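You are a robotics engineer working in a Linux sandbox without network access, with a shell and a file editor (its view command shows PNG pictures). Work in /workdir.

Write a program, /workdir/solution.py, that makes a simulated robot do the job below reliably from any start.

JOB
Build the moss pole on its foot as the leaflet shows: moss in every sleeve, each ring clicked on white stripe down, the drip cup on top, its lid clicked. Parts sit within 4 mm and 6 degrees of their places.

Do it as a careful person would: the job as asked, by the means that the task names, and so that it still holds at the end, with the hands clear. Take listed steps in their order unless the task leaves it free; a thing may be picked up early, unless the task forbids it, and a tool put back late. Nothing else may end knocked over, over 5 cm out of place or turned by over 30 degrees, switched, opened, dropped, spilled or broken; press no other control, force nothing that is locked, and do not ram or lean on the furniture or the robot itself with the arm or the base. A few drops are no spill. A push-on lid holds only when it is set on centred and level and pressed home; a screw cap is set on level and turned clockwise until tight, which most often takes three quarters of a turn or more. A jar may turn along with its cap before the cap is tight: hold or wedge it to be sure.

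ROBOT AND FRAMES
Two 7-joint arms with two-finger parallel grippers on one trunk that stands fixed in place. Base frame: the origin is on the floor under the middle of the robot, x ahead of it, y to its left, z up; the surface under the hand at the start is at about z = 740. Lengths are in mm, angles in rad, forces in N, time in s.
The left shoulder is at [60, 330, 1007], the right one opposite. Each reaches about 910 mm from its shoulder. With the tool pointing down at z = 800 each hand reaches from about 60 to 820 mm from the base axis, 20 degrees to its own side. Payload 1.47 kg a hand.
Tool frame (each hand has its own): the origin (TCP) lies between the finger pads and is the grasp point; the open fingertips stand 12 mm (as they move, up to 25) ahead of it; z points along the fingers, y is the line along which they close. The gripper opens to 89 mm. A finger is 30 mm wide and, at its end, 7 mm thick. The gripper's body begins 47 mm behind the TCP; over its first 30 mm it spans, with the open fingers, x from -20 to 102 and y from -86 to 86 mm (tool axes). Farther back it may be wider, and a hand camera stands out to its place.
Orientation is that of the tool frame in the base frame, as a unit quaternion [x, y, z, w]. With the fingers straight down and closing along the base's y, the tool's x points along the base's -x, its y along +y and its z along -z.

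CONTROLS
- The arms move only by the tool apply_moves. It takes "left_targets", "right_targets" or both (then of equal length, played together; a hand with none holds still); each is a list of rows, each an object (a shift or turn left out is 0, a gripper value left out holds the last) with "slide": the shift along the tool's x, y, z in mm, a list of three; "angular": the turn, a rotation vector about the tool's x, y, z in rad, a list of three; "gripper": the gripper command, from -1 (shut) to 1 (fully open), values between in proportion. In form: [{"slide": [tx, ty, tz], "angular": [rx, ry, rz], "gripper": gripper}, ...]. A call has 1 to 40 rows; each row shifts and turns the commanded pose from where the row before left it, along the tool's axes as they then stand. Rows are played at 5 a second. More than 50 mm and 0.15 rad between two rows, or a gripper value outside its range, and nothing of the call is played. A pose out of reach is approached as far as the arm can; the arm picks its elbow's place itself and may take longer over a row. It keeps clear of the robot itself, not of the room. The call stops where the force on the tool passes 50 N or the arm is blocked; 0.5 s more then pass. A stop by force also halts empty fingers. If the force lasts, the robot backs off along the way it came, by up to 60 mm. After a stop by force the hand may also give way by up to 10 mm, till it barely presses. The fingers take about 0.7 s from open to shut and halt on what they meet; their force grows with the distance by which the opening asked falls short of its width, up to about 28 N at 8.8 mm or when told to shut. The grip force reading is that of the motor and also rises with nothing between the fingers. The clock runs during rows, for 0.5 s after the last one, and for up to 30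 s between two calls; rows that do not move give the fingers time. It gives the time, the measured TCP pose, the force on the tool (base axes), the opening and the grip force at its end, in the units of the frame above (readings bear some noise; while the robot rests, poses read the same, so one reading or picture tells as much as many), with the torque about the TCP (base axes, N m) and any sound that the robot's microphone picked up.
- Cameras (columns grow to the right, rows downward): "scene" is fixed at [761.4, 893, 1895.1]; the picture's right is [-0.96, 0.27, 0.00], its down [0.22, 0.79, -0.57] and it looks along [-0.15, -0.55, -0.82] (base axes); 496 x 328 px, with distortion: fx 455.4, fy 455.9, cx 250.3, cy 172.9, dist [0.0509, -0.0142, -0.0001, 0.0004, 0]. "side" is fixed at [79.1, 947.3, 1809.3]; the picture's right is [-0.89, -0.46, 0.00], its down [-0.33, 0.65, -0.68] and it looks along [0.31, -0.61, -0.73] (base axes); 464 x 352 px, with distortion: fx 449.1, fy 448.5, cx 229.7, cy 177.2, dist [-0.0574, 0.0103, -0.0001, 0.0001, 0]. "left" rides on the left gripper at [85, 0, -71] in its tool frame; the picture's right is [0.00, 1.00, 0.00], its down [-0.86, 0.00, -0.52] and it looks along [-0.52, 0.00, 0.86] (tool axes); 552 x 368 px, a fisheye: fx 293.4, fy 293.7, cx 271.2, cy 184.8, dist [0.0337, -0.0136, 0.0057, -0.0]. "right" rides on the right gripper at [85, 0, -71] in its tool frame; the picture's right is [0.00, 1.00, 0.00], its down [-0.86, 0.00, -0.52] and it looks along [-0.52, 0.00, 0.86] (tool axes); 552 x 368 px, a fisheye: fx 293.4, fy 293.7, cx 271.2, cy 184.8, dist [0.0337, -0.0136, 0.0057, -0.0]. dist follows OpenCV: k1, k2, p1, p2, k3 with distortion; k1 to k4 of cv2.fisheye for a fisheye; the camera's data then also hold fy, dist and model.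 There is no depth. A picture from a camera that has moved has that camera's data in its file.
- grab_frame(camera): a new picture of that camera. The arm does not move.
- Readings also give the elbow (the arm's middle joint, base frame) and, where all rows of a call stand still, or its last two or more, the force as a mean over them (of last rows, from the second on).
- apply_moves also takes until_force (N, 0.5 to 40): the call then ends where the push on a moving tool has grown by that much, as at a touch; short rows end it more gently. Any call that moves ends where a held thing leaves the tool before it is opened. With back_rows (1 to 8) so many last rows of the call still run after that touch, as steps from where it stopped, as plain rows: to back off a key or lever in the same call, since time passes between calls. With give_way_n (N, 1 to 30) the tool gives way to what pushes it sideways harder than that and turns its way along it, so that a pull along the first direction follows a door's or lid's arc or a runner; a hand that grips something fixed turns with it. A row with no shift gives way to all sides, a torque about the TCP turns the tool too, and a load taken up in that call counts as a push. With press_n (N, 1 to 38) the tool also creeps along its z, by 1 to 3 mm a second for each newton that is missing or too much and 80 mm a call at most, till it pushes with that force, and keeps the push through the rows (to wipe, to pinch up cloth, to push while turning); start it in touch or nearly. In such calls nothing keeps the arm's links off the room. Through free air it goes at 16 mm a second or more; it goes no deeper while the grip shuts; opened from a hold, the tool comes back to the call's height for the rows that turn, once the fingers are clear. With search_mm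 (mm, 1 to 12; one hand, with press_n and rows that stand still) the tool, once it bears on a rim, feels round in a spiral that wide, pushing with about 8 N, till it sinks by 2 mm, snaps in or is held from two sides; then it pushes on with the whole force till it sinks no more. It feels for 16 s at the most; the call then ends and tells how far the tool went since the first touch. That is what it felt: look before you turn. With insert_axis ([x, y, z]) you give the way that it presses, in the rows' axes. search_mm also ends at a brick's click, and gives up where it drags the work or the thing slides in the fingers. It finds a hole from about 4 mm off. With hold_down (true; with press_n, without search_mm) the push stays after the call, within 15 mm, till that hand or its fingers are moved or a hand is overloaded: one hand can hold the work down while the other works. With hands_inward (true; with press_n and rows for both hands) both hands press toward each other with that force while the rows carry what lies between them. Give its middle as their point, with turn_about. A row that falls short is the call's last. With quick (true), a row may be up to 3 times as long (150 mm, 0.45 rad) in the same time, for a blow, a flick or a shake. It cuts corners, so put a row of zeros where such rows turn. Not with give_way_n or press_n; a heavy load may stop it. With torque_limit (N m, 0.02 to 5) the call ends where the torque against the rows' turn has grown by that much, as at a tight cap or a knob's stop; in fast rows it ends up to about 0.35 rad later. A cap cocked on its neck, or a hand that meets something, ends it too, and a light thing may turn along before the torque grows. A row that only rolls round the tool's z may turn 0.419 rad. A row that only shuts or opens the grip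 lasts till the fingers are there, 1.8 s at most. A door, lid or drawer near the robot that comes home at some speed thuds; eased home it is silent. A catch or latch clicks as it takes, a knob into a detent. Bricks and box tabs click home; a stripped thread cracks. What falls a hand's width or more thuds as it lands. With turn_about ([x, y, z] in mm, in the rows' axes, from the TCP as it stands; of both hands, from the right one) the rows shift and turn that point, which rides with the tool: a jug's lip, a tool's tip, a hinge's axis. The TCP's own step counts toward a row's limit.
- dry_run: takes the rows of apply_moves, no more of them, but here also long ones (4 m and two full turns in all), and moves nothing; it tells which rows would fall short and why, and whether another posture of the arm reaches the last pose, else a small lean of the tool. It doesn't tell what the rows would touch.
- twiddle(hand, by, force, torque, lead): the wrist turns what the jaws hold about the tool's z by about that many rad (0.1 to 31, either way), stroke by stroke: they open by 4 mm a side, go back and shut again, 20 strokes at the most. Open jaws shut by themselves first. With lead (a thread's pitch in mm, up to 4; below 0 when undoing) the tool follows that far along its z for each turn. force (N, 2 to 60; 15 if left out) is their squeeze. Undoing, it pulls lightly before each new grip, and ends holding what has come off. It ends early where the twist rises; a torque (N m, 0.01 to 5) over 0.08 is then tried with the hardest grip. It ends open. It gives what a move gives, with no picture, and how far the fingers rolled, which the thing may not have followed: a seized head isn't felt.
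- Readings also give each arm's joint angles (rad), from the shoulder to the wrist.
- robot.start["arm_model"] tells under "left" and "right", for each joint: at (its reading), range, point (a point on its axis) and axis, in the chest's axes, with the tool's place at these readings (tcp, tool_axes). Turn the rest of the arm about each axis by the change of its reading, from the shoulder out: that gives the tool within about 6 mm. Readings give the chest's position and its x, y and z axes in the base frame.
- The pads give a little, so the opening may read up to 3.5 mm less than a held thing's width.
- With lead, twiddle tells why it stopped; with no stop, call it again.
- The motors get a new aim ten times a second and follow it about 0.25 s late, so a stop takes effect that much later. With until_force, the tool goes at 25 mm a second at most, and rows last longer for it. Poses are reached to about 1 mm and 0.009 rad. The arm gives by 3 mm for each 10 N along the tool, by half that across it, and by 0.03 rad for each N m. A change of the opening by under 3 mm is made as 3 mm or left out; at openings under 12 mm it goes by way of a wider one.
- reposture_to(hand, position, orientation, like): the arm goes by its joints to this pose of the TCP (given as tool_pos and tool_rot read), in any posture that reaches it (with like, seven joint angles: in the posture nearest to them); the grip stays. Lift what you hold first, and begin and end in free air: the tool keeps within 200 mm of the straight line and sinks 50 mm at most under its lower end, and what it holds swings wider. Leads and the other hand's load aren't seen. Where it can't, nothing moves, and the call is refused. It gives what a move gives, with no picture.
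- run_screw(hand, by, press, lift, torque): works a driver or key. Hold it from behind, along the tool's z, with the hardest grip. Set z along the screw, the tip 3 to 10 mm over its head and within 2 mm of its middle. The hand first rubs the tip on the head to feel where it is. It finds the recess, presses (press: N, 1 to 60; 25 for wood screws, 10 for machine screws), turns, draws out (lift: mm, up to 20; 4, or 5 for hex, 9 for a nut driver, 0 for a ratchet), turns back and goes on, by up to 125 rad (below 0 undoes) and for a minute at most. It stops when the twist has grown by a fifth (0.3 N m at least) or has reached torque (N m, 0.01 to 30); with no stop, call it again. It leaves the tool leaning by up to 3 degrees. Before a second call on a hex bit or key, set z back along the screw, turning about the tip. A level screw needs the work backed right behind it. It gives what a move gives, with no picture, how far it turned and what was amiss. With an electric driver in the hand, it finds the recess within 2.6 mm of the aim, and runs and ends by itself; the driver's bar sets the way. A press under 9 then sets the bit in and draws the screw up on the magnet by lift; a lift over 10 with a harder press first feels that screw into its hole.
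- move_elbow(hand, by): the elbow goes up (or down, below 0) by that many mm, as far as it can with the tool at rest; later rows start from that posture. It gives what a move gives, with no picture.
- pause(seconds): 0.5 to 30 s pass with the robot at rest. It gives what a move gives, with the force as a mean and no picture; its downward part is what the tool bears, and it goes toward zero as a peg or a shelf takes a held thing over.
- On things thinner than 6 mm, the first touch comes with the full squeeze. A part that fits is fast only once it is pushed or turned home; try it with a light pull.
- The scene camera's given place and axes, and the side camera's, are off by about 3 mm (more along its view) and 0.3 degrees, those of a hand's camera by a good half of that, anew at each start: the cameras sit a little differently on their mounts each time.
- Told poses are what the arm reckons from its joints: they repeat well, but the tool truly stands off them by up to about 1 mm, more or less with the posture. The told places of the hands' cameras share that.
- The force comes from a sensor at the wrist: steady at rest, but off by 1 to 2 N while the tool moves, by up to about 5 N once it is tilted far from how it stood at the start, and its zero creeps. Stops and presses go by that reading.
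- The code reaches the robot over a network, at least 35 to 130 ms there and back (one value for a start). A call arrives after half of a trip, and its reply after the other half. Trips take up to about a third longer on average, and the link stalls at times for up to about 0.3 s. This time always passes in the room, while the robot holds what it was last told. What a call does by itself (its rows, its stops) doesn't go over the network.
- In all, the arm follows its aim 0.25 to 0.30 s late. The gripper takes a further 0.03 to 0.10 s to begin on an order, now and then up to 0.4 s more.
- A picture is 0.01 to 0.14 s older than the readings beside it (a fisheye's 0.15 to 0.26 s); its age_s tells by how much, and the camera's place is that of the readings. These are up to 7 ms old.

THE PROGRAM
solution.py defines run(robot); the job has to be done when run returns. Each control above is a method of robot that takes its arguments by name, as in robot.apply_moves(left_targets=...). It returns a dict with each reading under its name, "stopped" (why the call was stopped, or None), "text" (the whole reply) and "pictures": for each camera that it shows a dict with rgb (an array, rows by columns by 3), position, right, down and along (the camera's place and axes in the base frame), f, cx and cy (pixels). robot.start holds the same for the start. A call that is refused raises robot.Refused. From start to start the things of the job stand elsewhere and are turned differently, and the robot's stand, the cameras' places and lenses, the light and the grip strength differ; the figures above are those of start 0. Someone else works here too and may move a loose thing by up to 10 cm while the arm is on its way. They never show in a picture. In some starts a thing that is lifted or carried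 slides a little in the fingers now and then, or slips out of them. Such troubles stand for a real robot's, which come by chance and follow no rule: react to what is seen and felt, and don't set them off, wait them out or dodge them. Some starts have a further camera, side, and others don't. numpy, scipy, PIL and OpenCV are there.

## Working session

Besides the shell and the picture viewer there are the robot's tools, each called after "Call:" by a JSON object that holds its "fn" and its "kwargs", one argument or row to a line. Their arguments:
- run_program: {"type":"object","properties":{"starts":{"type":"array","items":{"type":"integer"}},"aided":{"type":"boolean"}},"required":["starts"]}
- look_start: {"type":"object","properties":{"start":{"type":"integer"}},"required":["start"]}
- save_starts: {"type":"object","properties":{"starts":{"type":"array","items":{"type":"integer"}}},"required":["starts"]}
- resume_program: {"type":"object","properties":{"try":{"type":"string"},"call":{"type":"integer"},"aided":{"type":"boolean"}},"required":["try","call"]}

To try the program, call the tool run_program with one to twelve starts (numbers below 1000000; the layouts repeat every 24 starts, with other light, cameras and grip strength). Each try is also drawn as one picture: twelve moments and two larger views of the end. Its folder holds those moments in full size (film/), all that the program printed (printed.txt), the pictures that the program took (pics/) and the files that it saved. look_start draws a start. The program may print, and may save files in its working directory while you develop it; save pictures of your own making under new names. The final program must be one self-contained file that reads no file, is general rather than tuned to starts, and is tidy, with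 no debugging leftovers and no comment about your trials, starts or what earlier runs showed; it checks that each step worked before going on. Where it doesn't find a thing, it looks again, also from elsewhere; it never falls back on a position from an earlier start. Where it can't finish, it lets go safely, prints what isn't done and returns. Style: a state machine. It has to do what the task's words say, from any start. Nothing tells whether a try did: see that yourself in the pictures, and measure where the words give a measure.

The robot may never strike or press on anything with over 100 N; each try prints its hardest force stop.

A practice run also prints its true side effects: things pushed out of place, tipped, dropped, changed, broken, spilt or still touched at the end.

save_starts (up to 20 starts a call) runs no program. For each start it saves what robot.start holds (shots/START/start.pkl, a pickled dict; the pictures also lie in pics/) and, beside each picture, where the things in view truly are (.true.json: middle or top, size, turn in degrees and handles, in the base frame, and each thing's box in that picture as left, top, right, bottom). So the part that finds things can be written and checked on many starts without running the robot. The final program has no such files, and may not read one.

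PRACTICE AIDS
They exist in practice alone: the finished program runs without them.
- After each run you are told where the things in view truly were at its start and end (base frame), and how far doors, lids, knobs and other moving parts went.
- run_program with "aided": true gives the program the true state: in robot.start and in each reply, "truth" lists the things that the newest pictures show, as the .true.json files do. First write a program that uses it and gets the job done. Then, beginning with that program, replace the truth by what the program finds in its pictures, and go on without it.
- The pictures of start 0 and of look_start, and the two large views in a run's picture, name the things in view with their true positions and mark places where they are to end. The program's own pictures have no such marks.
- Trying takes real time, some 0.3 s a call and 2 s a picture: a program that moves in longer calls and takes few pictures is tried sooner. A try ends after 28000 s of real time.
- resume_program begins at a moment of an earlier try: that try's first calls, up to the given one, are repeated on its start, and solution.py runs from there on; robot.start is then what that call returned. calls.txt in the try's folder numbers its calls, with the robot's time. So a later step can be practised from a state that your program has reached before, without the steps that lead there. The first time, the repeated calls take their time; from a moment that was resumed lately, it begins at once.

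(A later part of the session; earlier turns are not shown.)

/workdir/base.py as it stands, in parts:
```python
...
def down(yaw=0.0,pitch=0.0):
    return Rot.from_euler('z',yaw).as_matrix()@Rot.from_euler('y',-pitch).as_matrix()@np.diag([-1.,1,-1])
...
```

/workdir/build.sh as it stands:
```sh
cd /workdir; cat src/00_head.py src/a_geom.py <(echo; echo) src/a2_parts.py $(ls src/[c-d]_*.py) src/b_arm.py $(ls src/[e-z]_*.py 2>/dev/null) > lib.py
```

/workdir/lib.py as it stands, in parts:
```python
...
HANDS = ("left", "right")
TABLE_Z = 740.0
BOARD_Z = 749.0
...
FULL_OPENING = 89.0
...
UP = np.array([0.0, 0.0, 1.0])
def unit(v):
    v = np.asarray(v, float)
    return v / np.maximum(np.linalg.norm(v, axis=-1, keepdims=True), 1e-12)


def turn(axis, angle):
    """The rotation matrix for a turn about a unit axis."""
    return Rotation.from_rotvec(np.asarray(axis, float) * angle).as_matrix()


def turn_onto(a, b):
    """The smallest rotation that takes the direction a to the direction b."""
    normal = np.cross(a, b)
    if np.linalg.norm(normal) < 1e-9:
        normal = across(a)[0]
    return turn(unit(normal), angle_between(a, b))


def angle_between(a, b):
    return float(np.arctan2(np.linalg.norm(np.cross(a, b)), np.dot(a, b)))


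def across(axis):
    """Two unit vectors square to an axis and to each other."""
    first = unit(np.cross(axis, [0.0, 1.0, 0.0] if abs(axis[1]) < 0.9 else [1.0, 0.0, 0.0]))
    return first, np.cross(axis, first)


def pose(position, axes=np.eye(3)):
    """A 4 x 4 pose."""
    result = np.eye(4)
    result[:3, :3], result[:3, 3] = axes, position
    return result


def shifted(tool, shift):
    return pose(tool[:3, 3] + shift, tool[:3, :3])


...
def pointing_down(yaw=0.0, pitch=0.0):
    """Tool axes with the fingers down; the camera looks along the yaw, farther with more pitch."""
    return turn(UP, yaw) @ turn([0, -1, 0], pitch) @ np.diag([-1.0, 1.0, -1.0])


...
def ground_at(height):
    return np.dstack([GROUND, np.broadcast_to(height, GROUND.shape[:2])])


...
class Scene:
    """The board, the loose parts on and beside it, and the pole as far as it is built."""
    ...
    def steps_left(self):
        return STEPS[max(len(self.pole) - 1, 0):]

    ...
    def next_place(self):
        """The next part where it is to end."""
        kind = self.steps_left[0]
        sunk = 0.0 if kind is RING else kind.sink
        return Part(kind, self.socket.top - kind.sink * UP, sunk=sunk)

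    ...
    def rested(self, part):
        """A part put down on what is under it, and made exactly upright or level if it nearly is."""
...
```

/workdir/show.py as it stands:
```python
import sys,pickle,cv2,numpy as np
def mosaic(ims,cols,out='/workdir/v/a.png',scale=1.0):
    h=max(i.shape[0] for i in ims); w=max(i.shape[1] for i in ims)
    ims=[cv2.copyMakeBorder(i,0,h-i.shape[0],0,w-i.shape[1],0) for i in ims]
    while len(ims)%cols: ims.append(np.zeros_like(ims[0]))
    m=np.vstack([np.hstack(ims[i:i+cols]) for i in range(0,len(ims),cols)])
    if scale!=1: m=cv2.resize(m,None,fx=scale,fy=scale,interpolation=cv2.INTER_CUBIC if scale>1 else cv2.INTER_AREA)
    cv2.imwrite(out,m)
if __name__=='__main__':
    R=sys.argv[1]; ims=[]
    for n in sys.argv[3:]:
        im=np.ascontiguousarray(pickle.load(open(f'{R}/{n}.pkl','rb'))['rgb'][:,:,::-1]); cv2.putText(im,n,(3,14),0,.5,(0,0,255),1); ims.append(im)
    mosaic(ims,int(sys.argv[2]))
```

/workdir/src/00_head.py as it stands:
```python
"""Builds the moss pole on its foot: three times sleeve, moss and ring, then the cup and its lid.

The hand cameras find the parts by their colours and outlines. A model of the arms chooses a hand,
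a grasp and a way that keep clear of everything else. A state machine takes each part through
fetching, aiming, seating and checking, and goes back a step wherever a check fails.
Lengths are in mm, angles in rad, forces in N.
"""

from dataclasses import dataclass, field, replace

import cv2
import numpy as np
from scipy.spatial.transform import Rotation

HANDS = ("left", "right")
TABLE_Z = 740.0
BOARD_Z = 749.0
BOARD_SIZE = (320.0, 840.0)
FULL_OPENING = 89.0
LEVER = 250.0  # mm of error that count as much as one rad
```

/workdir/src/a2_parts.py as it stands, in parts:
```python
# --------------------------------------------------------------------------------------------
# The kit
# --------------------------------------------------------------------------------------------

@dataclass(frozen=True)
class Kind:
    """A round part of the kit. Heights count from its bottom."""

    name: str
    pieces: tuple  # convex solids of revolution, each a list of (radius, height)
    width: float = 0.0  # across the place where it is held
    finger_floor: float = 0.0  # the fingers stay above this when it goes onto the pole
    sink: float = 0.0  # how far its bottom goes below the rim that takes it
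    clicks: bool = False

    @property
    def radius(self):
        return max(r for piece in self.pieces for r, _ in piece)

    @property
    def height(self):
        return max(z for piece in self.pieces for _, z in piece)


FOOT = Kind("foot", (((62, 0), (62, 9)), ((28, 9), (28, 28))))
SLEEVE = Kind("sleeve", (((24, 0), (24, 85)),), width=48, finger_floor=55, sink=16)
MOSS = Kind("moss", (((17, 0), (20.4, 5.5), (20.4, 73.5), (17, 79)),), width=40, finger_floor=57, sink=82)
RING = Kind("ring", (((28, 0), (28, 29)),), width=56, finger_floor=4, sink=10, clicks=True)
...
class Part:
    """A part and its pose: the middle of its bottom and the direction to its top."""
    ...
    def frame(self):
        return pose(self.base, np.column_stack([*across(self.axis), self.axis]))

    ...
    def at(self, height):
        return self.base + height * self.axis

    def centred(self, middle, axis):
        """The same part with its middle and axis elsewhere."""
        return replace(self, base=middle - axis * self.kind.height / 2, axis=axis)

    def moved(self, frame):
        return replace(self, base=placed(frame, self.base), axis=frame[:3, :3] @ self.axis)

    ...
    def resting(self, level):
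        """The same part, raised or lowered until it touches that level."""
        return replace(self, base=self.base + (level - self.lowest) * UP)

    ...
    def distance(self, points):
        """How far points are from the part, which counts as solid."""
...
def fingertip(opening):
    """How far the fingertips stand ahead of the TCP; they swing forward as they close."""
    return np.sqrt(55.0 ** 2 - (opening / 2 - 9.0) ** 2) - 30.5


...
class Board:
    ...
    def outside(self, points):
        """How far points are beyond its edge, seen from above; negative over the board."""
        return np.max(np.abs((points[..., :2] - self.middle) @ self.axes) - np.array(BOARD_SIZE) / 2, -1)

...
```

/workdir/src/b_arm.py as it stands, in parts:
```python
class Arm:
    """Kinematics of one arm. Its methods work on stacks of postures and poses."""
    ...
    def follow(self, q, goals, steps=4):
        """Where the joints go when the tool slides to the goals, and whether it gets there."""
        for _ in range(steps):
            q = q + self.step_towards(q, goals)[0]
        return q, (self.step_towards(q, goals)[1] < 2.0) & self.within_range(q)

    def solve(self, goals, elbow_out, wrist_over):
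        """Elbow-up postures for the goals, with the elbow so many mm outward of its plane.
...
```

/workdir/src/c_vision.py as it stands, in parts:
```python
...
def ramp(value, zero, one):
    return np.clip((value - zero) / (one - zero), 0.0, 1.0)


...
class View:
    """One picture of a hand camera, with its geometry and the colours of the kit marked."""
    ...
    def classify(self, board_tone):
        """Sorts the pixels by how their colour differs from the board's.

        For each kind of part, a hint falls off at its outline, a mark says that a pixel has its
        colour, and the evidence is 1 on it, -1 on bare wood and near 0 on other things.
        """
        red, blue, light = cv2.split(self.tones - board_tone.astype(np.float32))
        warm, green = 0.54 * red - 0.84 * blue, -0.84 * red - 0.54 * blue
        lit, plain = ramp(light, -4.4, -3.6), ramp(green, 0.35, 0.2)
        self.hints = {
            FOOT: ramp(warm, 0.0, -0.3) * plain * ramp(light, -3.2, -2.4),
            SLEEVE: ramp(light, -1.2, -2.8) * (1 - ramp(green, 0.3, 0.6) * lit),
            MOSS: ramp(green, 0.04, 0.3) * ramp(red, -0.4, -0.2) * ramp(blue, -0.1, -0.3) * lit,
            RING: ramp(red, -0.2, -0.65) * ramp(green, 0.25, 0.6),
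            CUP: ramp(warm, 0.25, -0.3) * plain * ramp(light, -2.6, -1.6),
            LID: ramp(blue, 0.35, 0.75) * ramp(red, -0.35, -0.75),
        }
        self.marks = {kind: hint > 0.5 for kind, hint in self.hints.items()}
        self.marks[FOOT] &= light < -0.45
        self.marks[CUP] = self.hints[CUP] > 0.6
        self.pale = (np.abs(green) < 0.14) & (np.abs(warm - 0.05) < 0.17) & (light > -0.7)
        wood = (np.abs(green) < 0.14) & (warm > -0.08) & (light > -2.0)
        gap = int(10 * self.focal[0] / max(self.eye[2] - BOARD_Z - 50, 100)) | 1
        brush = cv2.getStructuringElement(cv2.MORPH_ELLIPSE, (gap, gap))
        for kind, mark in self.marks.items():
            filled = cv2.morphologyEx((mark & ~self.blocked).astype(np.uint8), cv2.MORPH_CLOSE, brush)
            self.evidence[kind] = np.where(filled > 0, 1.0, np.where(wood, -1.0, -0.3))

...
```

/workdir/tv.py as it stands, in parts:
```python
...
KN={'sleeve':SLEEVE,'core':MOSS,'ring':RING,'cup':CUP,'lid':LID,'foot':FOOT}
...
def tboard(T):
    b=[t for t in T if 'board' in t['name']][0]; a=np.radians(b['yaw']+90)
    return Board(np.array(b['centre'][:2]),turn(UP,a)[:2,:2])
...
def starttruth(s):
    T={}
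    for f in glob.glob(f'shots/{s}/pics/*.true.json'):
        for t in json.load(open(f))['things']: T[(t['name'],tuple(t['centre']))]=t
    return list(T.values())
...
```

```bash
cd /workdir && sed -i 's/RING: ramp(red, -0.2, -0.65) \* ramp(green, 0.25, 0.6),/RING: ramp(red, -0.2, -0.65) * ramp(green, 0.25, 0.6) * ramp(blue, 0.7, 0.4),/' src/c_vision.py
cat > src/e_hand.py <<'EOF'
class Hand:
    """One arm with its gripper and camera: the commands to it and what it last reported."""

    def __init__(self, robot, name):
        self.robot, self.name, self.arm = robot, name, Arm(robot.start, name)
        self.held = None  # the part in its fingers, in the tool frame
        self.snapped = False
        self.read(robot.start)
        self.aim = self.tool  # the commanded pose

    def read(self, reply):
        def own(key):
            return np.array(reply[f"{self.name}_{key}"], float)

        self.tool = pose(own("tool_pos"), Rotation.from_quat(own("tool_rot")).as_matrix())
        self.joints, self.opening = own("joint angles"), float(own("grip_width"))
        self.stopped = reply.get("stopped")
        self.snapped |= any(line.startswith("heard") and ("snap" in line or "click" in line)
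                            for line in reply.get("text", "").splitlines())

    def play(self, rows, **options):
        """Plays rows; tells whether they all ran."""
        for first in range(0, len(rows), 40):
            self.read(self.robot.apply_moves(**{f"{self.name}_targets": rows[first:first + 40]}, **options))
            if self.stopped:
                self.aim = self.tool
                return False
        return True

    def slide(self, *legs, opening=None, **options):
        """Moves the tool in straight lines; each leg is a pose and the length of a row in mm."""
        rows = []
        for goal, step in legs:
            shift = goal[:3, 3] - self.aim[:3, 3]
            twist = Rotation.from_matrix(self.aim[:3, :3].T @ goal[:3, :3]).as_rotvec()
            count = int(max(np.linalg.norm(shift) / step, np.linalg.norm(twist) / 0.1)) + 1
            for index in range(count):
                axes = self.aim[:3, :3] @ turn(twist, index / count)
                rows.append({"slide": (shift @ axes / count).tolist(), "angular": (twist / count).tolist()})
            self.aim = goal
        if opening is not None:
            rows[0]["gripper"] = 2 * opening / FULL_OPENING - 1
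        return self.play(rows, **options)

    def rise(self, height, opening=None):
        return self.slide((shifted(self.aim, height * UP), 25), opening=opening)

    def grip(self, opening):
        self.play([{"gripper": 2 * opening / FULL_OPENING - 1}])

    def reposture(self, joints):
        """Goes by the joints to a posture; tells whether it got there."""
        goal = self.arm.tools(joints[None])[0]
        try:
            self.read(self.robot.reposture_to(
                hand=self.name, position=goal[:3, 3].tolist(), like=joints.tolist(),
                orientation=Rotation.from_matrix(goal[:3, :3]).as_quat().tolist()))
        except self.robot.Refused:
            return False
        self.aim = self.tool if self.stopped else goal
        return not self.stopped

    def look(self):
        """Comes to rest and takes a picture."""
        self.read(self.robot.pause(seconds=0.5))
        return View(self.robot.grab_frame(camera=self.name)["pictures"][self.name], self.tool, self.opening)


EOF
cat > src/f_plan.py <<'EOF'
# --------------------------------------------------------------------------------------------
# Planning
# --------------------------------------------------------------------------------------------

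LEAST_GAP = 5.0
CAMERA = np.array([85.0, 0.0, -71.0])
LOOK_GAP = 25.0  # between the held part and the pole while both are looked at
LOOK_ANGLE = 0.22  # between the fingers' direction and the camera's line to the pole then
CLEAR_HEIGHT = BOARD_Z + 110  # above all loose parts
STRAIGHT_TILTS = (0.0, 0.2, 0.4)  # of the fingers against a part's axis, to put it on the pole
STEEP_TILTS = (0.55, 0.8, 1.05)  # to stand a lying part up
YAWS = np.linspace(0, 2 * np.pi, 24, endpoint=False)


def gripper_balls(opening):
    """Balls (x, y, z, radius) that stand for the gripper in the tool frame; fingers are points."""
    half, tip = opening / 2, fingertip(opening)
    balls = [(90, 0, -79, 25), (55, 0, -105, 20), (-42, 0, -90, 23), (-42, 0, -108, 23),
             (0, 0, -64, 23), (0, 0, -165, 45), (0, 0, -205, 45), (0, 0, -250, 48)]
    for side in (-1, 1):
        balls += [(x, side * (half + y), tip - z, 0)
                  for x in (-15, 15) for y, z in ((0, 0), (7, 0), (13, 8), (13, 26), (15, 42))]
        balls += [(0, side * (half + 7), tip, 0), (0, side * (half + 13), tip - 17, 0),
                  (0, side * (half + 12), tip - 54, 17), (0, side * (half + 26), tip - 76, 21),
                  (0, side * 34, -64, 24), (0, side * 27, -100, 32), (0, side * 20, -135, 38)]
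    return np.array(balls, float)


def load_balls(held):
    """Balls that stand for a held part in the tool frame."""
    if held is None:
        return np.zeros((0, 4))
    return np.array([(*held.at(share * held.kind.height), held.kind.radius) for share in (0.25, 0.5, 0.75)])


def all_placed(frames, points):
    return np.einsum("kab,nb->kna", frames[:, :3, :3], points) + frames[:, None, :3, 3]


def arm_balls(arm, postures, opening, held=None):
    """Centres (for each posture) and radii of balls that stand for an arm, upper arm first."""
    links, points = arm.links(postures), arm.points
    upper = points[1] + np.linspace(0, 1, 5)[:, None] * (points[2] - points[1])
    back = arm.axes[4] * np.dot(points[3] - points[4], arm.axes[4])
    fore = np.vstack([points[3], points[4] + np.linspace(0.85, 0, 6)[:, None] * back])
    tool = np.vstack([gripper_balls(opening), load_balls(held)])
    centres = [all_placed(links[:, 1], upper), all_placed(links[:, 3], fore),
               all_placed(links[:, 6] @ arm.tool, tool[:, :3])]
    return np.concatenate(centres, 1), np.concatenate([[65] * 5, [75, 60, 55, 55, 55, 55, 58], tool[:, 3]])


def travel_time(starts, ends):
    return 0.9 + 1.1 * np.abs(ends - starts).max(-1)


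def crowding(gap):
    """The seconds that it is worth to avoid so narrow a gap."""
    return np.where(gap < LEAST_GAP, np.inf, 8 * ramp(gap, 22, LEAST_GAP) ** 2)


def finger_opening(kind):
    return min(kind.width + 26.0, FULL_OPENING)


def raised(tools, heights):
    result = tools.copy()
    result[:, 2, 3] += heights
    return result


@dataclass
class Stops:
    """Ways to work at one place: the tool poses there, postures to come in from, and their costs."""

    tools: np.ndarray
    postures: np.ndarray
    costs: np.ndarray


@dataclass
class Plan:
    """Which hand takes which part how, and whether only to put it down again elsewhere."""

    cost: float
    hand: Hand
    part: Part
    grasp: np.ndarray
    posture: np.ndarray
    relay: bool

    def grasp_of(self, part):
        """The same grasp for the part as it now stands."""
        change = turn_onto(self.part.axis, part.axis)
        return pose(part.middle + change @ (self.grasp[:3, 3] - self.part.middle), change @ self.grasp[:3, :3])


class Planner:
    """Chooses grasps, postures and ways that keep clear of the scene and of the robot itself."""

    def __init__(self, scene, hands):
        self.scene, self.hands = scene, hands
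        self.parked = {hand: self.viewpoint(hand, 330, 460) for hand in hands}

    @staticmethod
    def viewpoint(hand, x, y, z=1130):
        """A posture from which the hand's camera looks down at the table; y counts to its side."""
        side = hand.arm.outward
        goal = pose([x, side * y, z], pointing_down(-side * 0.35, -0.26))
        return hand.arm.solve(goal[None], np.array([80.0]), np.array([False]))[0][0]

    def other(self, hand):
        return next(other for other in self.hands if other is not hand)

    def room_gaps(self, centres, radii, ignore=()):
        """For each set of balls, the least gap to the parts, the table and the leaflet."""
        board, heights = self.scene.board, centres[..., 2]
        floor = np.where(board.outside(centres) < radii + 4, BOARD_Z, TABLE_Z)
        beyond = board.beyond(centres) - 40
        gaps = [heights - floor + np.where(radii == 0, 3 * (heights - floor), 0),
                np.minimum(0.59 * (heights - TABLE_Z) - 0.81 * beyond, 130 - beyond)]
        gaps += [part.distance(centres) for part in self.scene.parts if part not in ignore]
        return np.min(np.min(gaps, axis=0) - radii, axis=1)

    def gaps(self, hand, postures, opening, held=None, ignore=(), other_parked=True):
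        """For each posture, the least gap between this arm and anything else."""
        centres, radii = arm_balls(hand.arm, postures, opening, held)
        other = self.other(hand)
        other_posture = self.parked[other] if other_parked else other.joints
        other_centres, other_radii = arm_balls(other.arm, other_posture[None], FULL_OPENING)
        columns = [arm.shoulder - drop * UP for arm in (hand.arm, other.arm) for drop in range(70, 400, 55)]
        fixed = np.vstack([other_centres[0, other_radii > 20], columns])
        fixed_radii = np.concatenate([other_radii[other_radii > 20] + 20, np.full(len(columns), 75)])
        far = (np.arange(len(radii)) >= 7) & (radii > 0)
        to_fixed = np.linalg.norm(centres[:, far, None] - fixed, axis=3) - fixed_radii - radii[far, None]
        to_self = np.linalg.norm(centres[:, 11:, None] - centres[:, None, :5], axis=3) - 70 - radii[11:, None]
        return np.min([self.room_gaps(centres[:, 5:], radii[5:], ignore),
                       to_fixed.min((1, 2)), to_self.min((1, 2))], axis=0)

    def stops(self, hand, entries, tools, openings, ignore, held=None):
        """All postures from which the tool can slide from an entry pose to its working pose.

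        The first opening is that at the entry; the fingers pass through the others at work.
        """
        free = np.all([self.room_gaps(all_placed(tools, balls[:, :3]), balls[:, 3], ignore) > LEAST_GAP
                       for balls in map(gripper_balls, openings[1:])], axis=0)
        index, elbow, over = (a.ravel() for a in np.meshgrid(np.flatnonzero(free), (80, 170, -80), (0, 1)))
        if len(index) == 0:
            return None
        postures, usable = hand.arm.solve(entries[index], elbow, over > 0)
        if not usable.any():
            return None
        index, postures, costs = index[usable], postures[usable], (3.0 * over + 0.5 * (elbow != 80))[usable]
        gap, now = self.gaps(hand, postures, openings[0], held), postures
        above = raised(tools, entries[:, 2, 3] - tools[:, 2, 3])
        for goals in (above, (above + tools) / 2, tools):
            now, usable = hand.arm.follow(now, goals[index])
            gap = np.min([gap] + [self.gaps(hand, now, opening, None, ignore) for opening in openings[1:]], 0)
            costs = costs + np.where(usable, 0.0, np.inf)
        costs = costs + crowding(gap) + hand.arm.strain(postures) + hand.arm.strain(now)
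        usable = np.isfinite(costs)
        return Stops(tools[index][usable], postures[usable], costs[usable]) if usable.any() else None

    @staticmethod
    def grasps(part, tilt, relay):
        """Tool poses all round a part, with the fingers leaning by the tilt against its axis."""
        kind = part.kind
        level = unit(np.cross(UP, part.axis)) if part.lean > 0.01 else across(part.axis)[1]
        own_axes = np.column_stack([np.cross(level, part.axis), level, part.axis])
        axes = np.array([own_axes @ pointing_down(yaw, tilt) for yaw in YAWS])
        axes = axes[axes[:, 2, 2] < -0.45]
        if relay and abs(tilt) > max(STRAIGHT_TILTS):
            point, depth = part.at(kind.waist), 9.0
        else:
            point, depth = part.at(kind.finger_floor + 15 * abs(np.sin(tilt))), 0.0
        return np.array([pose(point - (fingertip(kind.width) - depth) * a[:, 2], a) for a in axes])

    @staticmethod
    def hover_heights(tools):
        """How far above a grasp the hand comes in."""
        return np.maximum(CLEAR_HEIGHT + 20 - tools[..., 2, 3], 60.0)

    def pick_stops(self, hand, part, tilt, relay):
        tools, kind = self.grasps(part, tilt, relay), part.kind
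        if len(tools) == 0:
            return None
        openings = FULL_OPENING, finger_opening(kind), kind.width
        return self.stops(hand, raised(tools, self.hover_heights(tools)), tools, openings, [part])

    @staticmethod
    def tools_for(held, place, axes):
        """The tool poses with these axes that bring a held part's middle to that of a place."""
        return np.array([pose(place.middle - a @ held.middle, a) for a in axes])

    @staticmethod
    def turned_axes(held, lean):
        """Tool axes for all yaws that give a held part this lean, with the fingers mostly down."""
        axis = pointing_down() @ held.axis
        wanted = np.array([np.copysign(np.sin(lean), axis[0]), 0.0, np.cos(lean)])
        return np.array([turn(UP, yaw) @ turn_onto(axis, wanted) @ pointing_down() for yaw in YAWS])

    @staticmethod
    def look_offset(held):
        """From where a held part is seated to where it and the pole's top are both in view."""
        sight = np.array([-np.sin(LOOK_ANGLE), 0.0, np.cos(LOOK_ANGLE)])
        rim = held.at(-LOOK_GAP)
        seen = CAMERA + sight * np.dot(rim - CAMERA, held.axis) / np.dot(sight, held.axis)
        return held.at(held.kind.sink) - seen

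    def pole_stops(self, hand, held):
        """Ways to put a held part on the pole."""
        kind, offset = held.kind, self.look_offset(held)
        tools = self.tools_for(held, self.scene.next_place(), self.turned_axes(held, 0.0))
        entries = np.array([shifted(tool, tool[:3, :3] @ offset) for tool in tools])
        openings = kind.width, finger_opening(kind)
        return self.stops(hand, entries, raised(tools, kind.drop), openings, self.scene.pole, held)

    def free_spots(self, hand, but):
        """Points on the board with room round them, handy for this hand and for the pole's."""
        scene, spots = self.scene, ground_at(BOARD_Z + 20)[::5, ::5].reshape(-1, 3)
        builder = min(self.hands, key=lambda h: np.linalg.norm(h.arm.shoulder - scene.pole[0].base))
        room = np.min([part.distance(spots) for part in scene.parts if part is not but], axis=0)
        costs = np.where((scene.board.outside(spots) < -55) & (room > 55), 0.0, np.inf)
        costs += np.maximum(110 - room, 0) + np.maximum(150 - scene.pole[0].distance(spots), 0)
        for arm in (hand.arm, builder.arm):
            costs += np.maximum(np.abs(np.linalg.norm((spots - arm.shoulder)[:, :2], axis=1) - 450) - 70, 0)
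        chosen = []
        while len(chosen) < 4 and np.isfinite(costs.min()):
            chosen.append(spots[np.argmin(costs)])
            costs[np.linalg.norm(spots - chosen[-1], axis=1) < 90] = np.inf
        return chosen

    def spot_stops(self, hand, held, but=None):
        """Ways to put a held part down on the board: upright if the wrist allows, else lying."""
        lean = 0.0 if angle_between(held.axis, -UP) < max(STEEP_TILTS) + 0.3 else np.pi / 2
        axes, tools = self.turned_axes(held, lean), []
        for spot in self.free_spots(hand, but):
            place = held.centred(spot, axes[0] @ held.axis).resting(BOARD_Z)
            tools += list(self.tools_for(held, place, axes))
        if not tools:
            return None
        tools, openings = np.array(tools), (held.kind.width, finger_opening(held.kind), held.kind.width)
        return self.stops(hand, raised(tools, CLEAR_HEIGHT - BOARD_Z), tools, openings, [but], held)

    def plans(self, parts, tilts, relay):
        """The best plan for each hand, part and tilt that has one."""
        for hand in self.hands:
            for tilt in sorted({sign * tilt for tilt in tilts for sign in (-1, 1)}):
                drops = None
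                for part in parts:
                    picks = self.pick_stops(hand, part, tilt, relay)
                    if picks is None:
                        continue
                    held = part.moved(np.linalg.inv(picks.tools[0]))
                    drops = self.spot_stops(hand, held, part) if relay else drops or self.pole_stops(hand, held)
                    if drops is None:
                        continue
                    onward = (travel_time(picks.postures[:, None], drops.postures) + drops.costs).min(1)
                    costs = picks.costs + travel_time(hand.joints, picks.postures) + onward
                    costs += 8 * np.abs(picks.tools[:, 2, 1]) + (0 if relay else 10 * abs(tilt))
                    costs += np.linalg.norm(part.base - self.scene.pole[0].base) / 60
                    best = np.argmin(costs)
                    yield Plan(costs[best], hand, part, picks.tools[best], picks.postures[best], relay)

    def choices(self):
        """Plans for the next step, best first: straight to the pole, by way of the board, or
        clearing a neighbour away."""
        wanted = [part for part in self.scene.loose if part.kind is self.scene.steps_left[0]]
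        neighbours = [other for other in self.scene.loose if other not in wanted
                      and any(other.distance(part.middle) < 70 for part in wanted)]
        upright = [part for part in wanted if part.lean < 0.8]
        all_tilts = STRAIGHT_TILTS + STEEP_TILTS
        for parts, tilts, relay in ((upright, STRAIGHT_TILTS, False), (wanted, all_tilts, True),
                                    (wanted, np.add(STEEP_TILTS, np.pi / 2), True), (neighbours, all_tilts, True)):
            yield from sorted(self.plans(parts, tilts, relay), key=lambda plan: plan.cost)

    def way_gaps(self, hand, starts, ends):
        """The least gap on each straight way of the joints; negative where it swings too wide."""
        shares = np.linspace(0, 1, 21)[:, None]
        postures = (starts[:, None] + shares * (ends - starts)[:, None]).reshape(-1, 7)
        gaps = self.gaps(hand, postures, hand.opening, hand.held, other_parked=False).reshape(-1, 21)
        path = hand.arm.tools(postures)[:, :3, 3].reshape(-1, 21, 3)
        swing = np.linalg.norm(path - path[:, :1] - shares * (path[:, -1:] - path[:, :1]), axis=2).max(1)
        sink = np.minimum(path[:, 0, 2], path[:, -1, 2]) - path[..., 2].min(1)
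        allowed = np.minimum(25, np.minimum(gaps[:, :1] + 120 * shares.T, gaps[:, -1:] + 120 * (1 - shares.T)))
        return np.where((swing < 180) & (sink < 40), (gaps - allowed).min(1) + 3, -1.0)

    def ways(self, hand, goal):
        """Lists of postures that lead to the goal with room to spare, quickest first."""
        start = hand.joints
        if self.way_gaps(hand, start[None], goal[None])[0] > 0:
            yield [goal]
        middles = start + np.array([0, 0.25, 0.5, 0.75, 1])[:, None] * (goal - start)
        tools = hand.arm.tools(middles)
        outward = unit((tools[:, :3, 3] - hand.arm.shoulder) * [1, 1, 0])
        vias = [self.parked[hand][None]]
        for lift in (0, 60, 130, 210, 300):
            for spread in (0, -110, 110):
                goals = raised(tools, lift)
                goals[:, :3, 3] += spread * outward
                postures, usable = hand.arm.follow(middles, goals, steps=10)
                vias.append(postures[usable])
        vias = np.vstack(vias)
        vias = vias[self.gaps(hand, vias, hand.opening, hand.held, other_parked=False) > 25]
        if len(vias) == 0:
            return
        firsts = self.way_gaps(hand, np.tile(start, (len(vias), 1)), vias) > 0
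        lasts = self.way_gaps(hand, vias, np.tile(goal, (len(vias), 1))) > 0
        pairs = [(a, b) for a in np.flatnonzero(firsts) for b in np.flatnonzero(lasts)]
        pairs.sort(key=lambda p: travel_time(start, vias[p[0]]) + travel_time(vias[p[1]], goal)
                   + (p[0] != p[1]) * travel_time(vias[p[0]], vias[p[1]]))
        for a, b in pairs[:300]:
            if a == b:
                yield [vias[a], goal]
            elif self.way_gaps(hand, vias[[a]], vias[[b]])[0] > 0:
                yield [vias[a], vias[b], goal]


EOF
python - <<'EOF'
s=open('/workdir/src/b_arm.py').read()
s=s.rstrip()+'''

    def strain(self, q):
        """The seconds that it is worth to keep so far from the joints' ends and from full stretch."""
        room = np.minimum(q - self.low, self.high - q).min(axis=1)
        return 3 * ramp(room, 0.45, 0.12) ** 2 + 3 * ramp(q[:, 3], 2.3, 2.7)


'''
s='''# --------------------------------------------------------------------------------------------
# The arms
# --------------------------------------------------------------------------------------------

'''+s.lstrip()
open('/workdir/src/b_arm.py','w').write(s)
s=open('/workdir/src/a2_parts.py').read()
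s=s.replace('''    clicks: bool = False
''','''    drop: float = 0.0  # it is let go so far above its place
    clicks: bool = False
''').replace('finger_floor=57, sink=82)','finger_floor=57, sink=82, drop=29)').replace('''    @property
    def height(self):
        return max(z for piece in self.pieces for _, z in piece)
''','''    @property
    def height(self):
        return max(z for piece in self.pieces for _, z in piece)

    @property
    def waist(self):
        """Where it is held from the side."""
        return (self.pieces[-1][0][1] + self.height) / 2
''')
open('/workdir/src/a2_parts.py','w').write(s)
EOF
bash build.sh; cat > t_balls.py <<'EOF'
from tv import *
ims=[]
for s,c in ((0,'scene'),(3,'scene'),(9,'scene'),(21,'side')):
    d=pickle.load(open(f'shots/{s}/start.pkl','rb')); p=d['pictures'][c]
    im=cv2.resize(np.ascontiguousarray(p['rgb'][:,:,::-1]),None,fx=1.6,fy=1.6,interpolation=cv2.INTER_CUBIC)
    for h in HANDS:
        a=Arm(d,h); C,R=arm_balls(a,np.array([d[h+'_joint angles']]),89); C=np.vstack([C[0],[a.shoulder-k*UP for k in range(70,400,55)]]); R=np.r_[R,[75]*6]
        L=(C-p['position'])@np.column_stack([p['right'],p['down'],p['along']])
        for l,r in zip(L,R): cv2.circle(im,(int(1.6*(p['cx']+p['f']*l[0]/l[2])),int(1.6*(p['cy']+p['f']*l[1]/l[2]))),int(1.6*p['f']*r/l[2]),(0,0,255) if h=='left' else (255,0,0),1,cv2.LINE_AA)
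    ims.append(im)
mosaic(ims,2)
EOF
python t_balls.py
```

```text
(no output)
```

View /workdir/v/a.png

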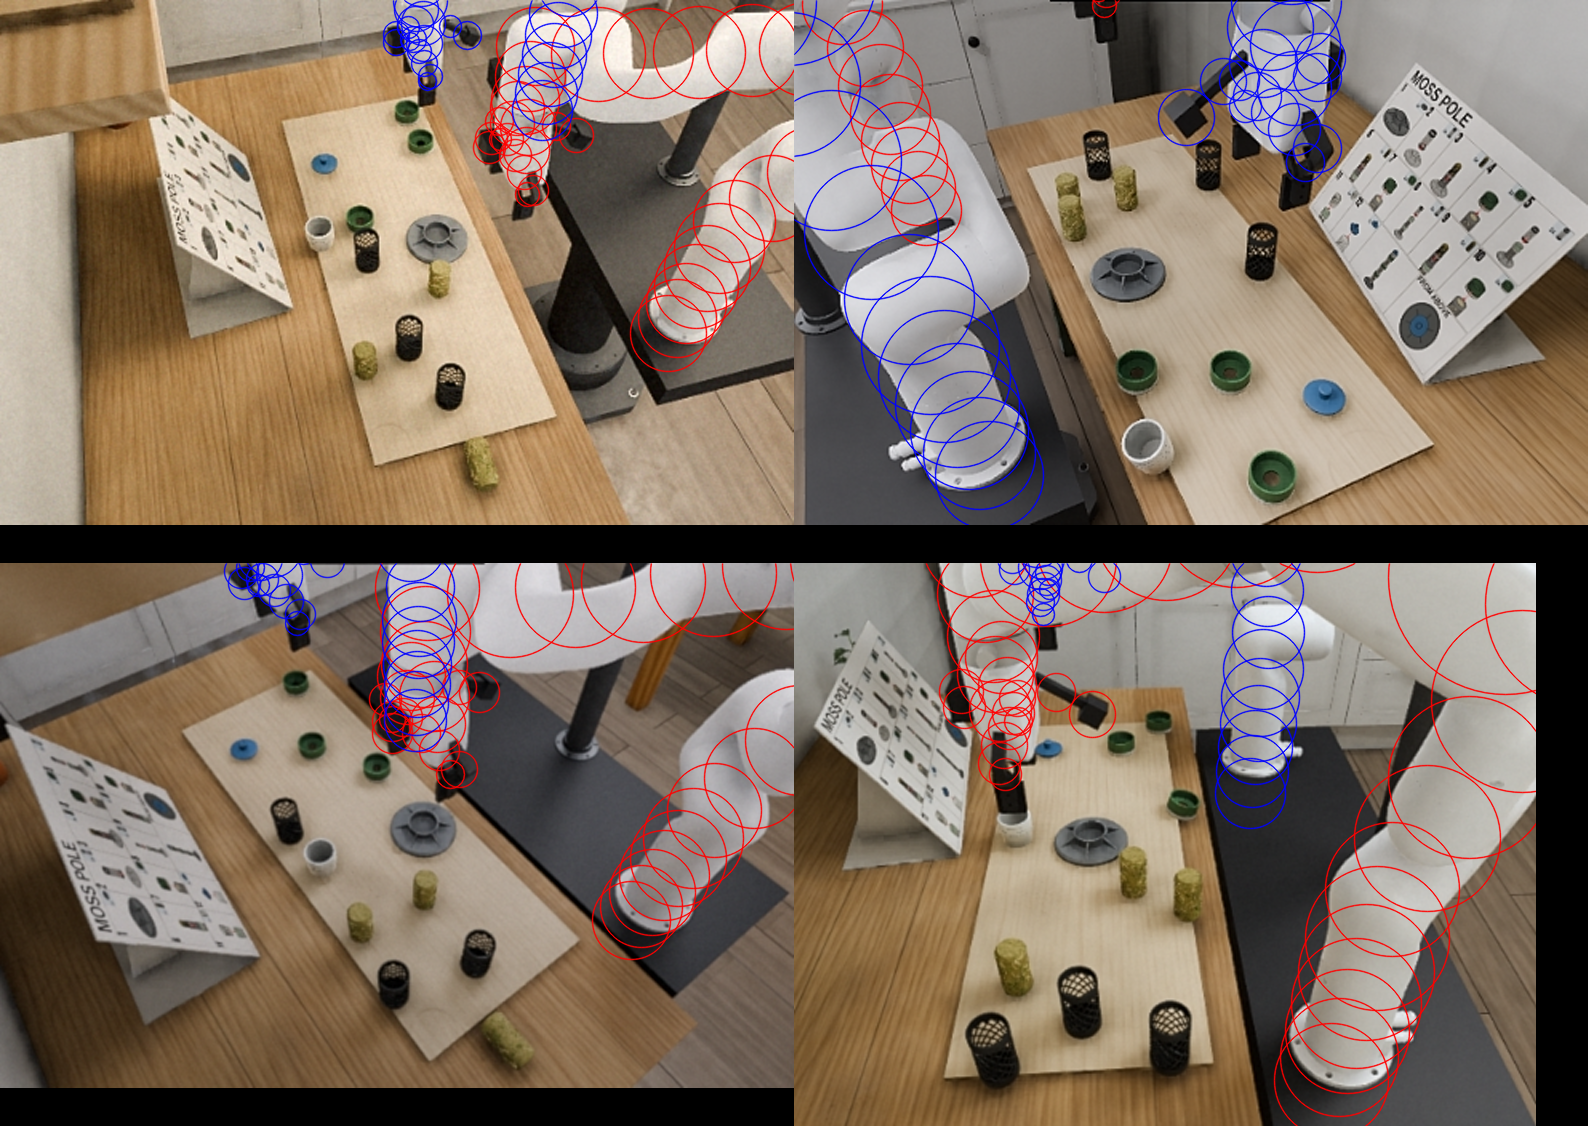

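```bash
cd /workdir && python - <<'EOF'
s=open('/workdir/src/f_plan.py').read()
a=s.index('    upper = points[1] +'); b=s.index('def travel_time')
s=s[:a]+'''    upper = points[1] + np.linspace(0, 1, 5)[:, None] * (points[2] - points[1])
    back = arm.axes[4] * np.dot(points[3] - points[4], arm.axes[4])
    elbow = np.array([points[3], points[4] + 0.85 * back, points[4] + 0.65 * back])
    fore = points[4] + np.outer([0.45, 0.25, 0.0, 0.0], back) + np.outer([20, 50, 50, -10], arm.axes[5])
    tool = np.vstack([gripper_balls(opening), load_balls(held)])
    centres = [all_placed(links[:, 1], upper), all_placed(links[:, 3], elbow), all_placed(links[:, 4], fore),
               all_placed(links[:, 6] @ arm.tool, tool[:, :3])]
    return np.concatenate(centres, 1), np.concatenate([[65] * 5, [85, 60, 55, 55, 50, 55, 55], tool[:, 3]])


'''+s[b:]
s=s.replace('''                np.minimum(0.59 * (heights - TABLE_Z) - 0.81 * beyond, 130 - beyond)]''','''                0.59 * (heights - TABLE_Z) - 0.81 * beyond, 130 - beyond, 720 - np.abs(centres[..., 1])]''')
open('/workdir/src/f_plan.py','w').write(s)
EOF
bash build.sh; cat > t_balls.py <<'EOF'
from tv import *
ims=[]
for s,c in ((0,'scene'),(8,'scene'),(15,'scene'),(2,'scene')):
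    d=pickle.load(open(f'shots/{s}/start.pkl','rb')); p=d['pictures'][c]
    im=cv2.resize(np.ascontiguousarray(p['rgb'][:,:,::-1]),None,fx=1.3,fy=1.3,interpolation=cv2.INTER_CUBIC)
    for h in HANDS:
        a=Arm(d,h); C,R=arm_balls(a,np.array([d[h+'_joint angles']]),89); C=C[0,:20]; R=R[:20]
        L=(C-p['position'])@np.column_stack([p['right'],p['down'],p['along']])
        for l,r in zip(L,R): cv2.circle(im,(int(1.3*(p['cx']+p['f']*l[0]/l[2])),int(1.3*(p['cy']+p['f']*l[1]/l[2]))),int(1.3*p['f']*r/l[2]),(0,0,255) if h=='left' else (255,0,0),1,cv2.LINE_AA)
    ims.append(im)
mosaic(ims,2)
EOF
python t_balls.py
```

```text
(no output)
```

View /workdir/v/a.png

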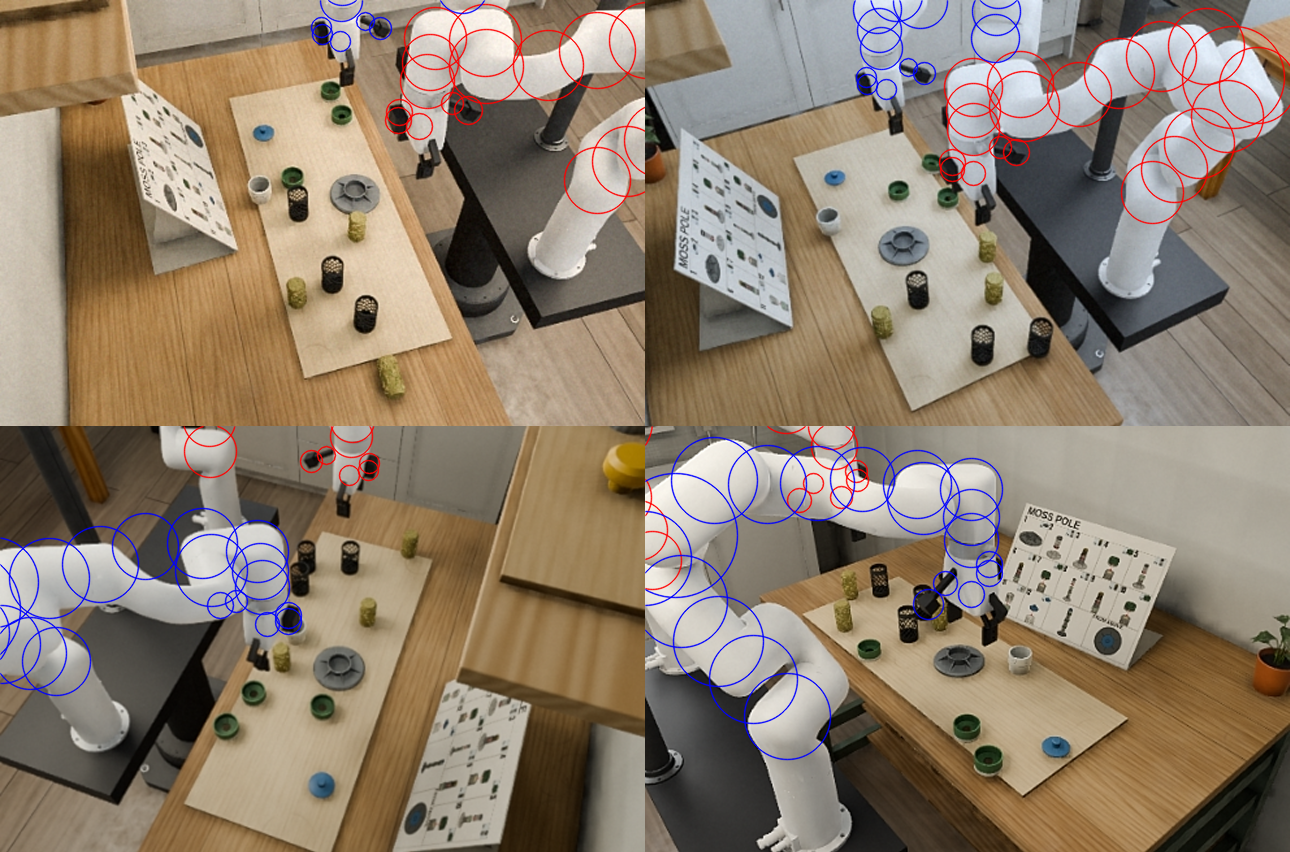

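```bash
cd /workdir && python - <<'EOF'
s=open('/workdir/src/f_plan.py').read()
s=s.replace('''    fore = points[4] + np.outer([0.45, 0.25, 0.0, 0.0], back) + np.outer([20, 50, 50, -10], arm.axes[5])
''','''    bulge = np.outer([40, 72, 72, 0], arm.outward * arm.axes[5])
    fore = points[4] + np.outer([0.45, 0.25, 0.0, 0.0], back) + bulge
''').replace("[85, 60, 55, 55, 50, 55, 55]","[85, 60, 55, 50, 45, 50, 58]")
open('/workdir/src/f_plan.py','w').write(s)
EOF
bash build.sh; cat > t_plan.py <<'EOF'
from tv import *
import sys
class FR:
    def __init__(s,d): s.start=d
def truescene(s):
    T=starttruth(s); sc=Scene(tboard(T))
    for t in T:
        k=KN.get(t['name'].split()[-1])
        if not k: continue
        c=np.array(t['centre'],float); ax=UP
        if t['tilt']>80: ax=np.array([0,1.,0])
        elif t['tilt']>5: ax=turn([0,1,0],-np.radians(t['tilt']))@UP
        p=sc.rested(Part(k,np.zeros(3)).centred(c,ax))
        (sc.pole if k is FOOT else sc.loose).append(p)
    return sc
def go(pl,h,q):
    w=next(pl.ways(h,q),None); t=0
    if w is None: h.joints=q; return 99,'NOWAY'
    for v in w: t+=travel_time(h.joints,v); h.joints=v
    return t,len(w)
def sim(s,verbose):
    d=pickle.load(open(f'shots/{s}/start.pkl','rb')); sc=truescene(s); H=[Hand(FR(d),h) for h in HANDS]; pl=Planner(sc,H); log=[]; T=0; t0=time.time()
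    for h in H: T+=go(pl,h,pl.parked[h])[0]
    for it in range(20):
        if not sc.steps_left: break
        p=next(pl.choices(),None)
        if p is None: log.append('NOPLAN '+sc.steps_left[0].name); break
        h=p.hand; o=pl.other(h)
        t1,n0=go(pl,o,pl.parked[o]) if np.abs(o.joints-pl.parked[o]).max()>.05 else (0,0)
        h.opening=89; t2,n1=go(pl,h,p.posture)
        sc.loose.remove(p.part); h.held=p.part.moved(np.linalg.inv(p.grasp)); h.opening=p.part.kind.width
        h.joints=h.arm.follow(h.joints[None],shifted(p.grasp,UP*110)[None],8)[0][0]
        st=pl.spot_stops(h,h.held) if p.relay else pl.pole_stops(h,h.held)
        if st is None: log.append('NODROP'); break
        i=np.argmin(st.costs+travel_time(h.joints,st.postures)); t3,n2=go(pl,h,st.postures[i])
        if p.relay: sc.loose.append(sc.rested(h.held.moved(st.tools[i])))
        else: sc.pole.append(sc.next_place())
        tilt=angle_between(h.held.axis,-UP); h.held=None; h.opening=89
        h.joints=h.arm.follow(h.joints[None],shifted(st.tools[i],UP*60)[None],8)[0][0]; T+=t1+t2+t3
        odd=p.relay or tilt>.1 or abs(p.posture[4])>2 or 'NOWAY' in (n0,n1,n2) or p.cost>14 or max(n0,n1,n2,key=str)!=1
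        if odd or verbose: log.append(f"[{it}{p.part.kind.name} {h.name[0]} {p.part.base[:2].round().astype(int).tolist()}{' RELAY' if p.relay else ''} t{tilt:.1f}{' over' if abs(p.posture[4])>2 else ''} c{p.cost-np.linalg.norm(p.part.base-sc.pole[0].base)/60:.0f} w{n0}{n1}{n2}]")
    return f"{s} T{T:.0f} cpu{time.time()-t0:.0f} "+' '.join(log)
if __name__=='__main__':
    from multiprocessing import Pool
    S=list(map(int,sys.argv[1:])) or range(24)
    with Pool(2) as P:
        for r in P.starmap(sim,[(s,len(S)<4) for s in S]): print(r)
EOF
export OMP_NUM_THREADS=1 OPENBLAS_NUM_THREADS=1; time python t_plan.py 0 14
```

```text
0 T79 cpu22 [0sleeve l [601, 65] t0.0 c4 w011] [1moss r [486, 163] t0.0 c4 w111] [2ring r [591, -35] t0.0 c5 w012] [3sleeve l [576, 272] t0.0 c4 w112] [4moss l [661, 293] t0.0 c5 w011] [5ring l [412, -212] t0.0 c6 w011] [6sleeve l [535, 381] t0.0 c3 w011] [7moss l [522, 470] RELAY t1.1 c7 w012] [8moss l [580, 400] t0.0 c4 w022] [9ring l [415, -310] t0.2 c8 w011] [10cup r [677, -11] t0.0 c5 w112] [11lid r [627, -214] t0.0 c5 w022]
14 T94 cpu28 [0sleeve r [323, 193] t0.0 c7 w011] [1moss r [226, 121] t0.0 c7 w011] [2ring l [249, -208] t0.0 c5 w121] [3sleeve r [224, 235] t0.0 c6 w121] [4moss l [508, 152] t0.0 c5 w111] [5ring r [493, -233] t0.0 c7 w112] [6sleeve l [377, 382] RELAY t1.1 c8 w111] [7sleeve l [480, 20] t0.0 c4 w022] [8moss r [279, 315] t0.2 c7 w121] [9ring l [217, -386] t0.4 c15 w121] [10cup r [308, -463] t0.0 c11 w112] [11lid r [398, -373] t0.0 c10 w022]
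real	0m28.104s
user	0m48.926s
sys	0m1.096s
```

```bash
cd /workdir && export OMP_NUM_THREADS=1 OPENBLAS_NUM_THREADS=1; sed -i "s/ or max(n0,n1,n2,key=str)!=1/ or max(n0,n1,n2,key=str)==3/; s/p.cost>14/p.cost>18/" t_plan.py; time python t_plan.py
```

```text
0 T79 cpu22 [7moss l [522, 470] RELAY t1.1 c7 w012] [9ring l [415, -310] t0.2 c8 w011]
1 T81 cpu25 [8ring l [385, -296] t0.2 c7 w121]
2 T71 cpu23 [5ring l [414, -321] t0.2 c8 w121] [6sleeve l [590, 278] t0.2 c6 w011] [7moss l [515, 315] t0.4 c9 w022] [10lid r [520, -473] t0.2 c6 w021]
3 T70 cpu27 [2ring l [284, -326] t0.2 c8 w021] [3sleeve l [546, -205] t0.2 c6 w011] [4moss l [296, 12] t0.2 c6 w021] [5ring l [401, -381] t0.4 c10 w023] [7moss r [310, 78] t0.2 c6 w021] [9cup r [262, -447] t0.4 over c19 w022]
4 T90 cpu25 [7moss l [381, 352] RELAY t1.1 c9 w011] [9ring l [353, -401] t0.4 c11 w122] [10cup l [405, -316] t0.2 c8 w021] [11lid r [462, -472] t0.2 c6 w112]
5 T72 cpu23 [6sleeve r [520, 193] t0.2 c7 w011] [7moss l [640, 247] t0.2 c8 w111]
6 T88 cpu26 [5ring l [347, -75] t0.2 c7 w121] [8ring l [329, -408] t0.4 c10 w132]
7 T87 cpu27 [6sleeve r [368, 308] t0.2 c7 w111] [8ring l [294, -349] t0.2 c7 w021] [10lid r [440, -286] t0.2 c8 w212]
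8 T73 cpu26 [6sleeve r [347, 405] t0.4 c10 w121]
9 T82 cpu29 [5ring l [349, -313] t0.2 c8 w122] [7moss l [431, 318] RELAY t1.1 c8 w011] [9ring r [277, -493] t0.0 c13 w112] [11lid r [462, -396] t0.2 c6 w022]
10 T83 cpu29 [0sleeve l [342, -71] t0.2 c6 w011] [2ring r [511, -133] t0.2 c6 w012] [6sleeve l [317, 448] t0.4 c11 w012] [8ring r [221, 13] t0.2 c8 w011] [10lid l [398, -277] t0.2 c7 w022]
11 T83 cpu29 [0sleeve l [411, 373] t0.2 c9 w011] [3sleeve l [383, 444] t0.4 c8 w012] [4moss r [236, 129] t0.2 c6 w121] [6sleeve r [271, 414] t0.4 c10 w122] [8ring l [266, -374] t0.2 c9 w122] [9cup l [233, -119] t0.2 c6 w021] [10lid r [475, -260] t0.2 c7 w112]
12 T88 cpu27 [4moss r [277, 313] t0.2 c6 w121] [7moss r [266, 387] t0.4 c8 w122] [8ring r [250, -383] t0.4 over c20 w022] [10lid l [369, -375] t0.4 c9 w012]
13 T273 cpu28 [1moss l [516, -201] t0.2 c6 w011] [4moss r [371, 41] t0.2 c6 w011] [5ring l [269, -107] t0.2 c7 w111] [7moss l [526, 195] t0.2 c7 w112] [8ring l [219, -426] t0.4 c10 w0NOWAYNOWAY]
14 T94 cpu28 [6sleeve l [377, 382] RELAY t1.1 c8 w111] [8moss r [279, 315] t0.2 c7 w121] [9ring l [217, -386] t0.4 c15 w121] [10cup r [308, -463] t0.0 c11 w112]
15 T73 cpu27 [6sleeve r [438, 301] t0.2 c7 w111]
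16 T84 cpu28 [3sleeve l [416, -1] t0.2 c6 w011] [5ring l [310, -378] t0.4 c9 w121] [8ring r [349, -478] t0.4 c10 w022] [9cup l [306, -150] t0.2 c6 w122]
17 T84 cpu28 [5ring l [265, -300] t0.2 c8 w121] [6sleeve l [459, 337] t0.2 c6 w022] [8ring l [350, -361] t0.4 c10 w121] [10lid r [529, -325] t0.2 c7 w212]
18 T80 cpu25 [7moss l [584, 265] t0.4 c8 w112] [9cup l [312, -359] t0.4 c11 w121]
19 T93 cpu25 [4moss r [375, 352] t0.4 c8 w121] [6sleeve l [514, 428] RELAY t1.1 c10 w011] [8moss l [434, 418] RELAY t1.1 c5 w021] [10ring l [369, -335] t0.2 c8 w012]
20 T88 cpu30 [3sleeve l [519, 141] t0.2 c5 w011] [8ring l [235, -429] t0.4 c11 w123]
21 T92 cpu28 [3sleeve r [380, 289] t0.2 c7 w111] [4moss r [232, 104] t0.2 c6 w011] [5ring l [327, -372] t0.4 c10 w121] [6sleeve r [274, 345] t0.2 c7 w121] [8ring r [246, -459] t0.2 c16 w112] [10lid r [475, -371] t0.2 c6 w112]
22 T78 cpu25 [7moss r [352, 404] t0.4 c9 w121] [10lid r [551, -284] t0.2 c6 w022]
23 T85 cpu27 [3sleeve r [437, 294] t0.2 c7 w011] [5ring l [301, -320] t0.2 c8 w122] [6sleeve l [415, 401] t0.2 c8 w012] [8ring l [284, -429] t0.4 c12 w122] [10lid r [371, -416] t0.4 c11 w212]
real	5m25.542s
user	10m22.530s
sys	0m3.995s
```

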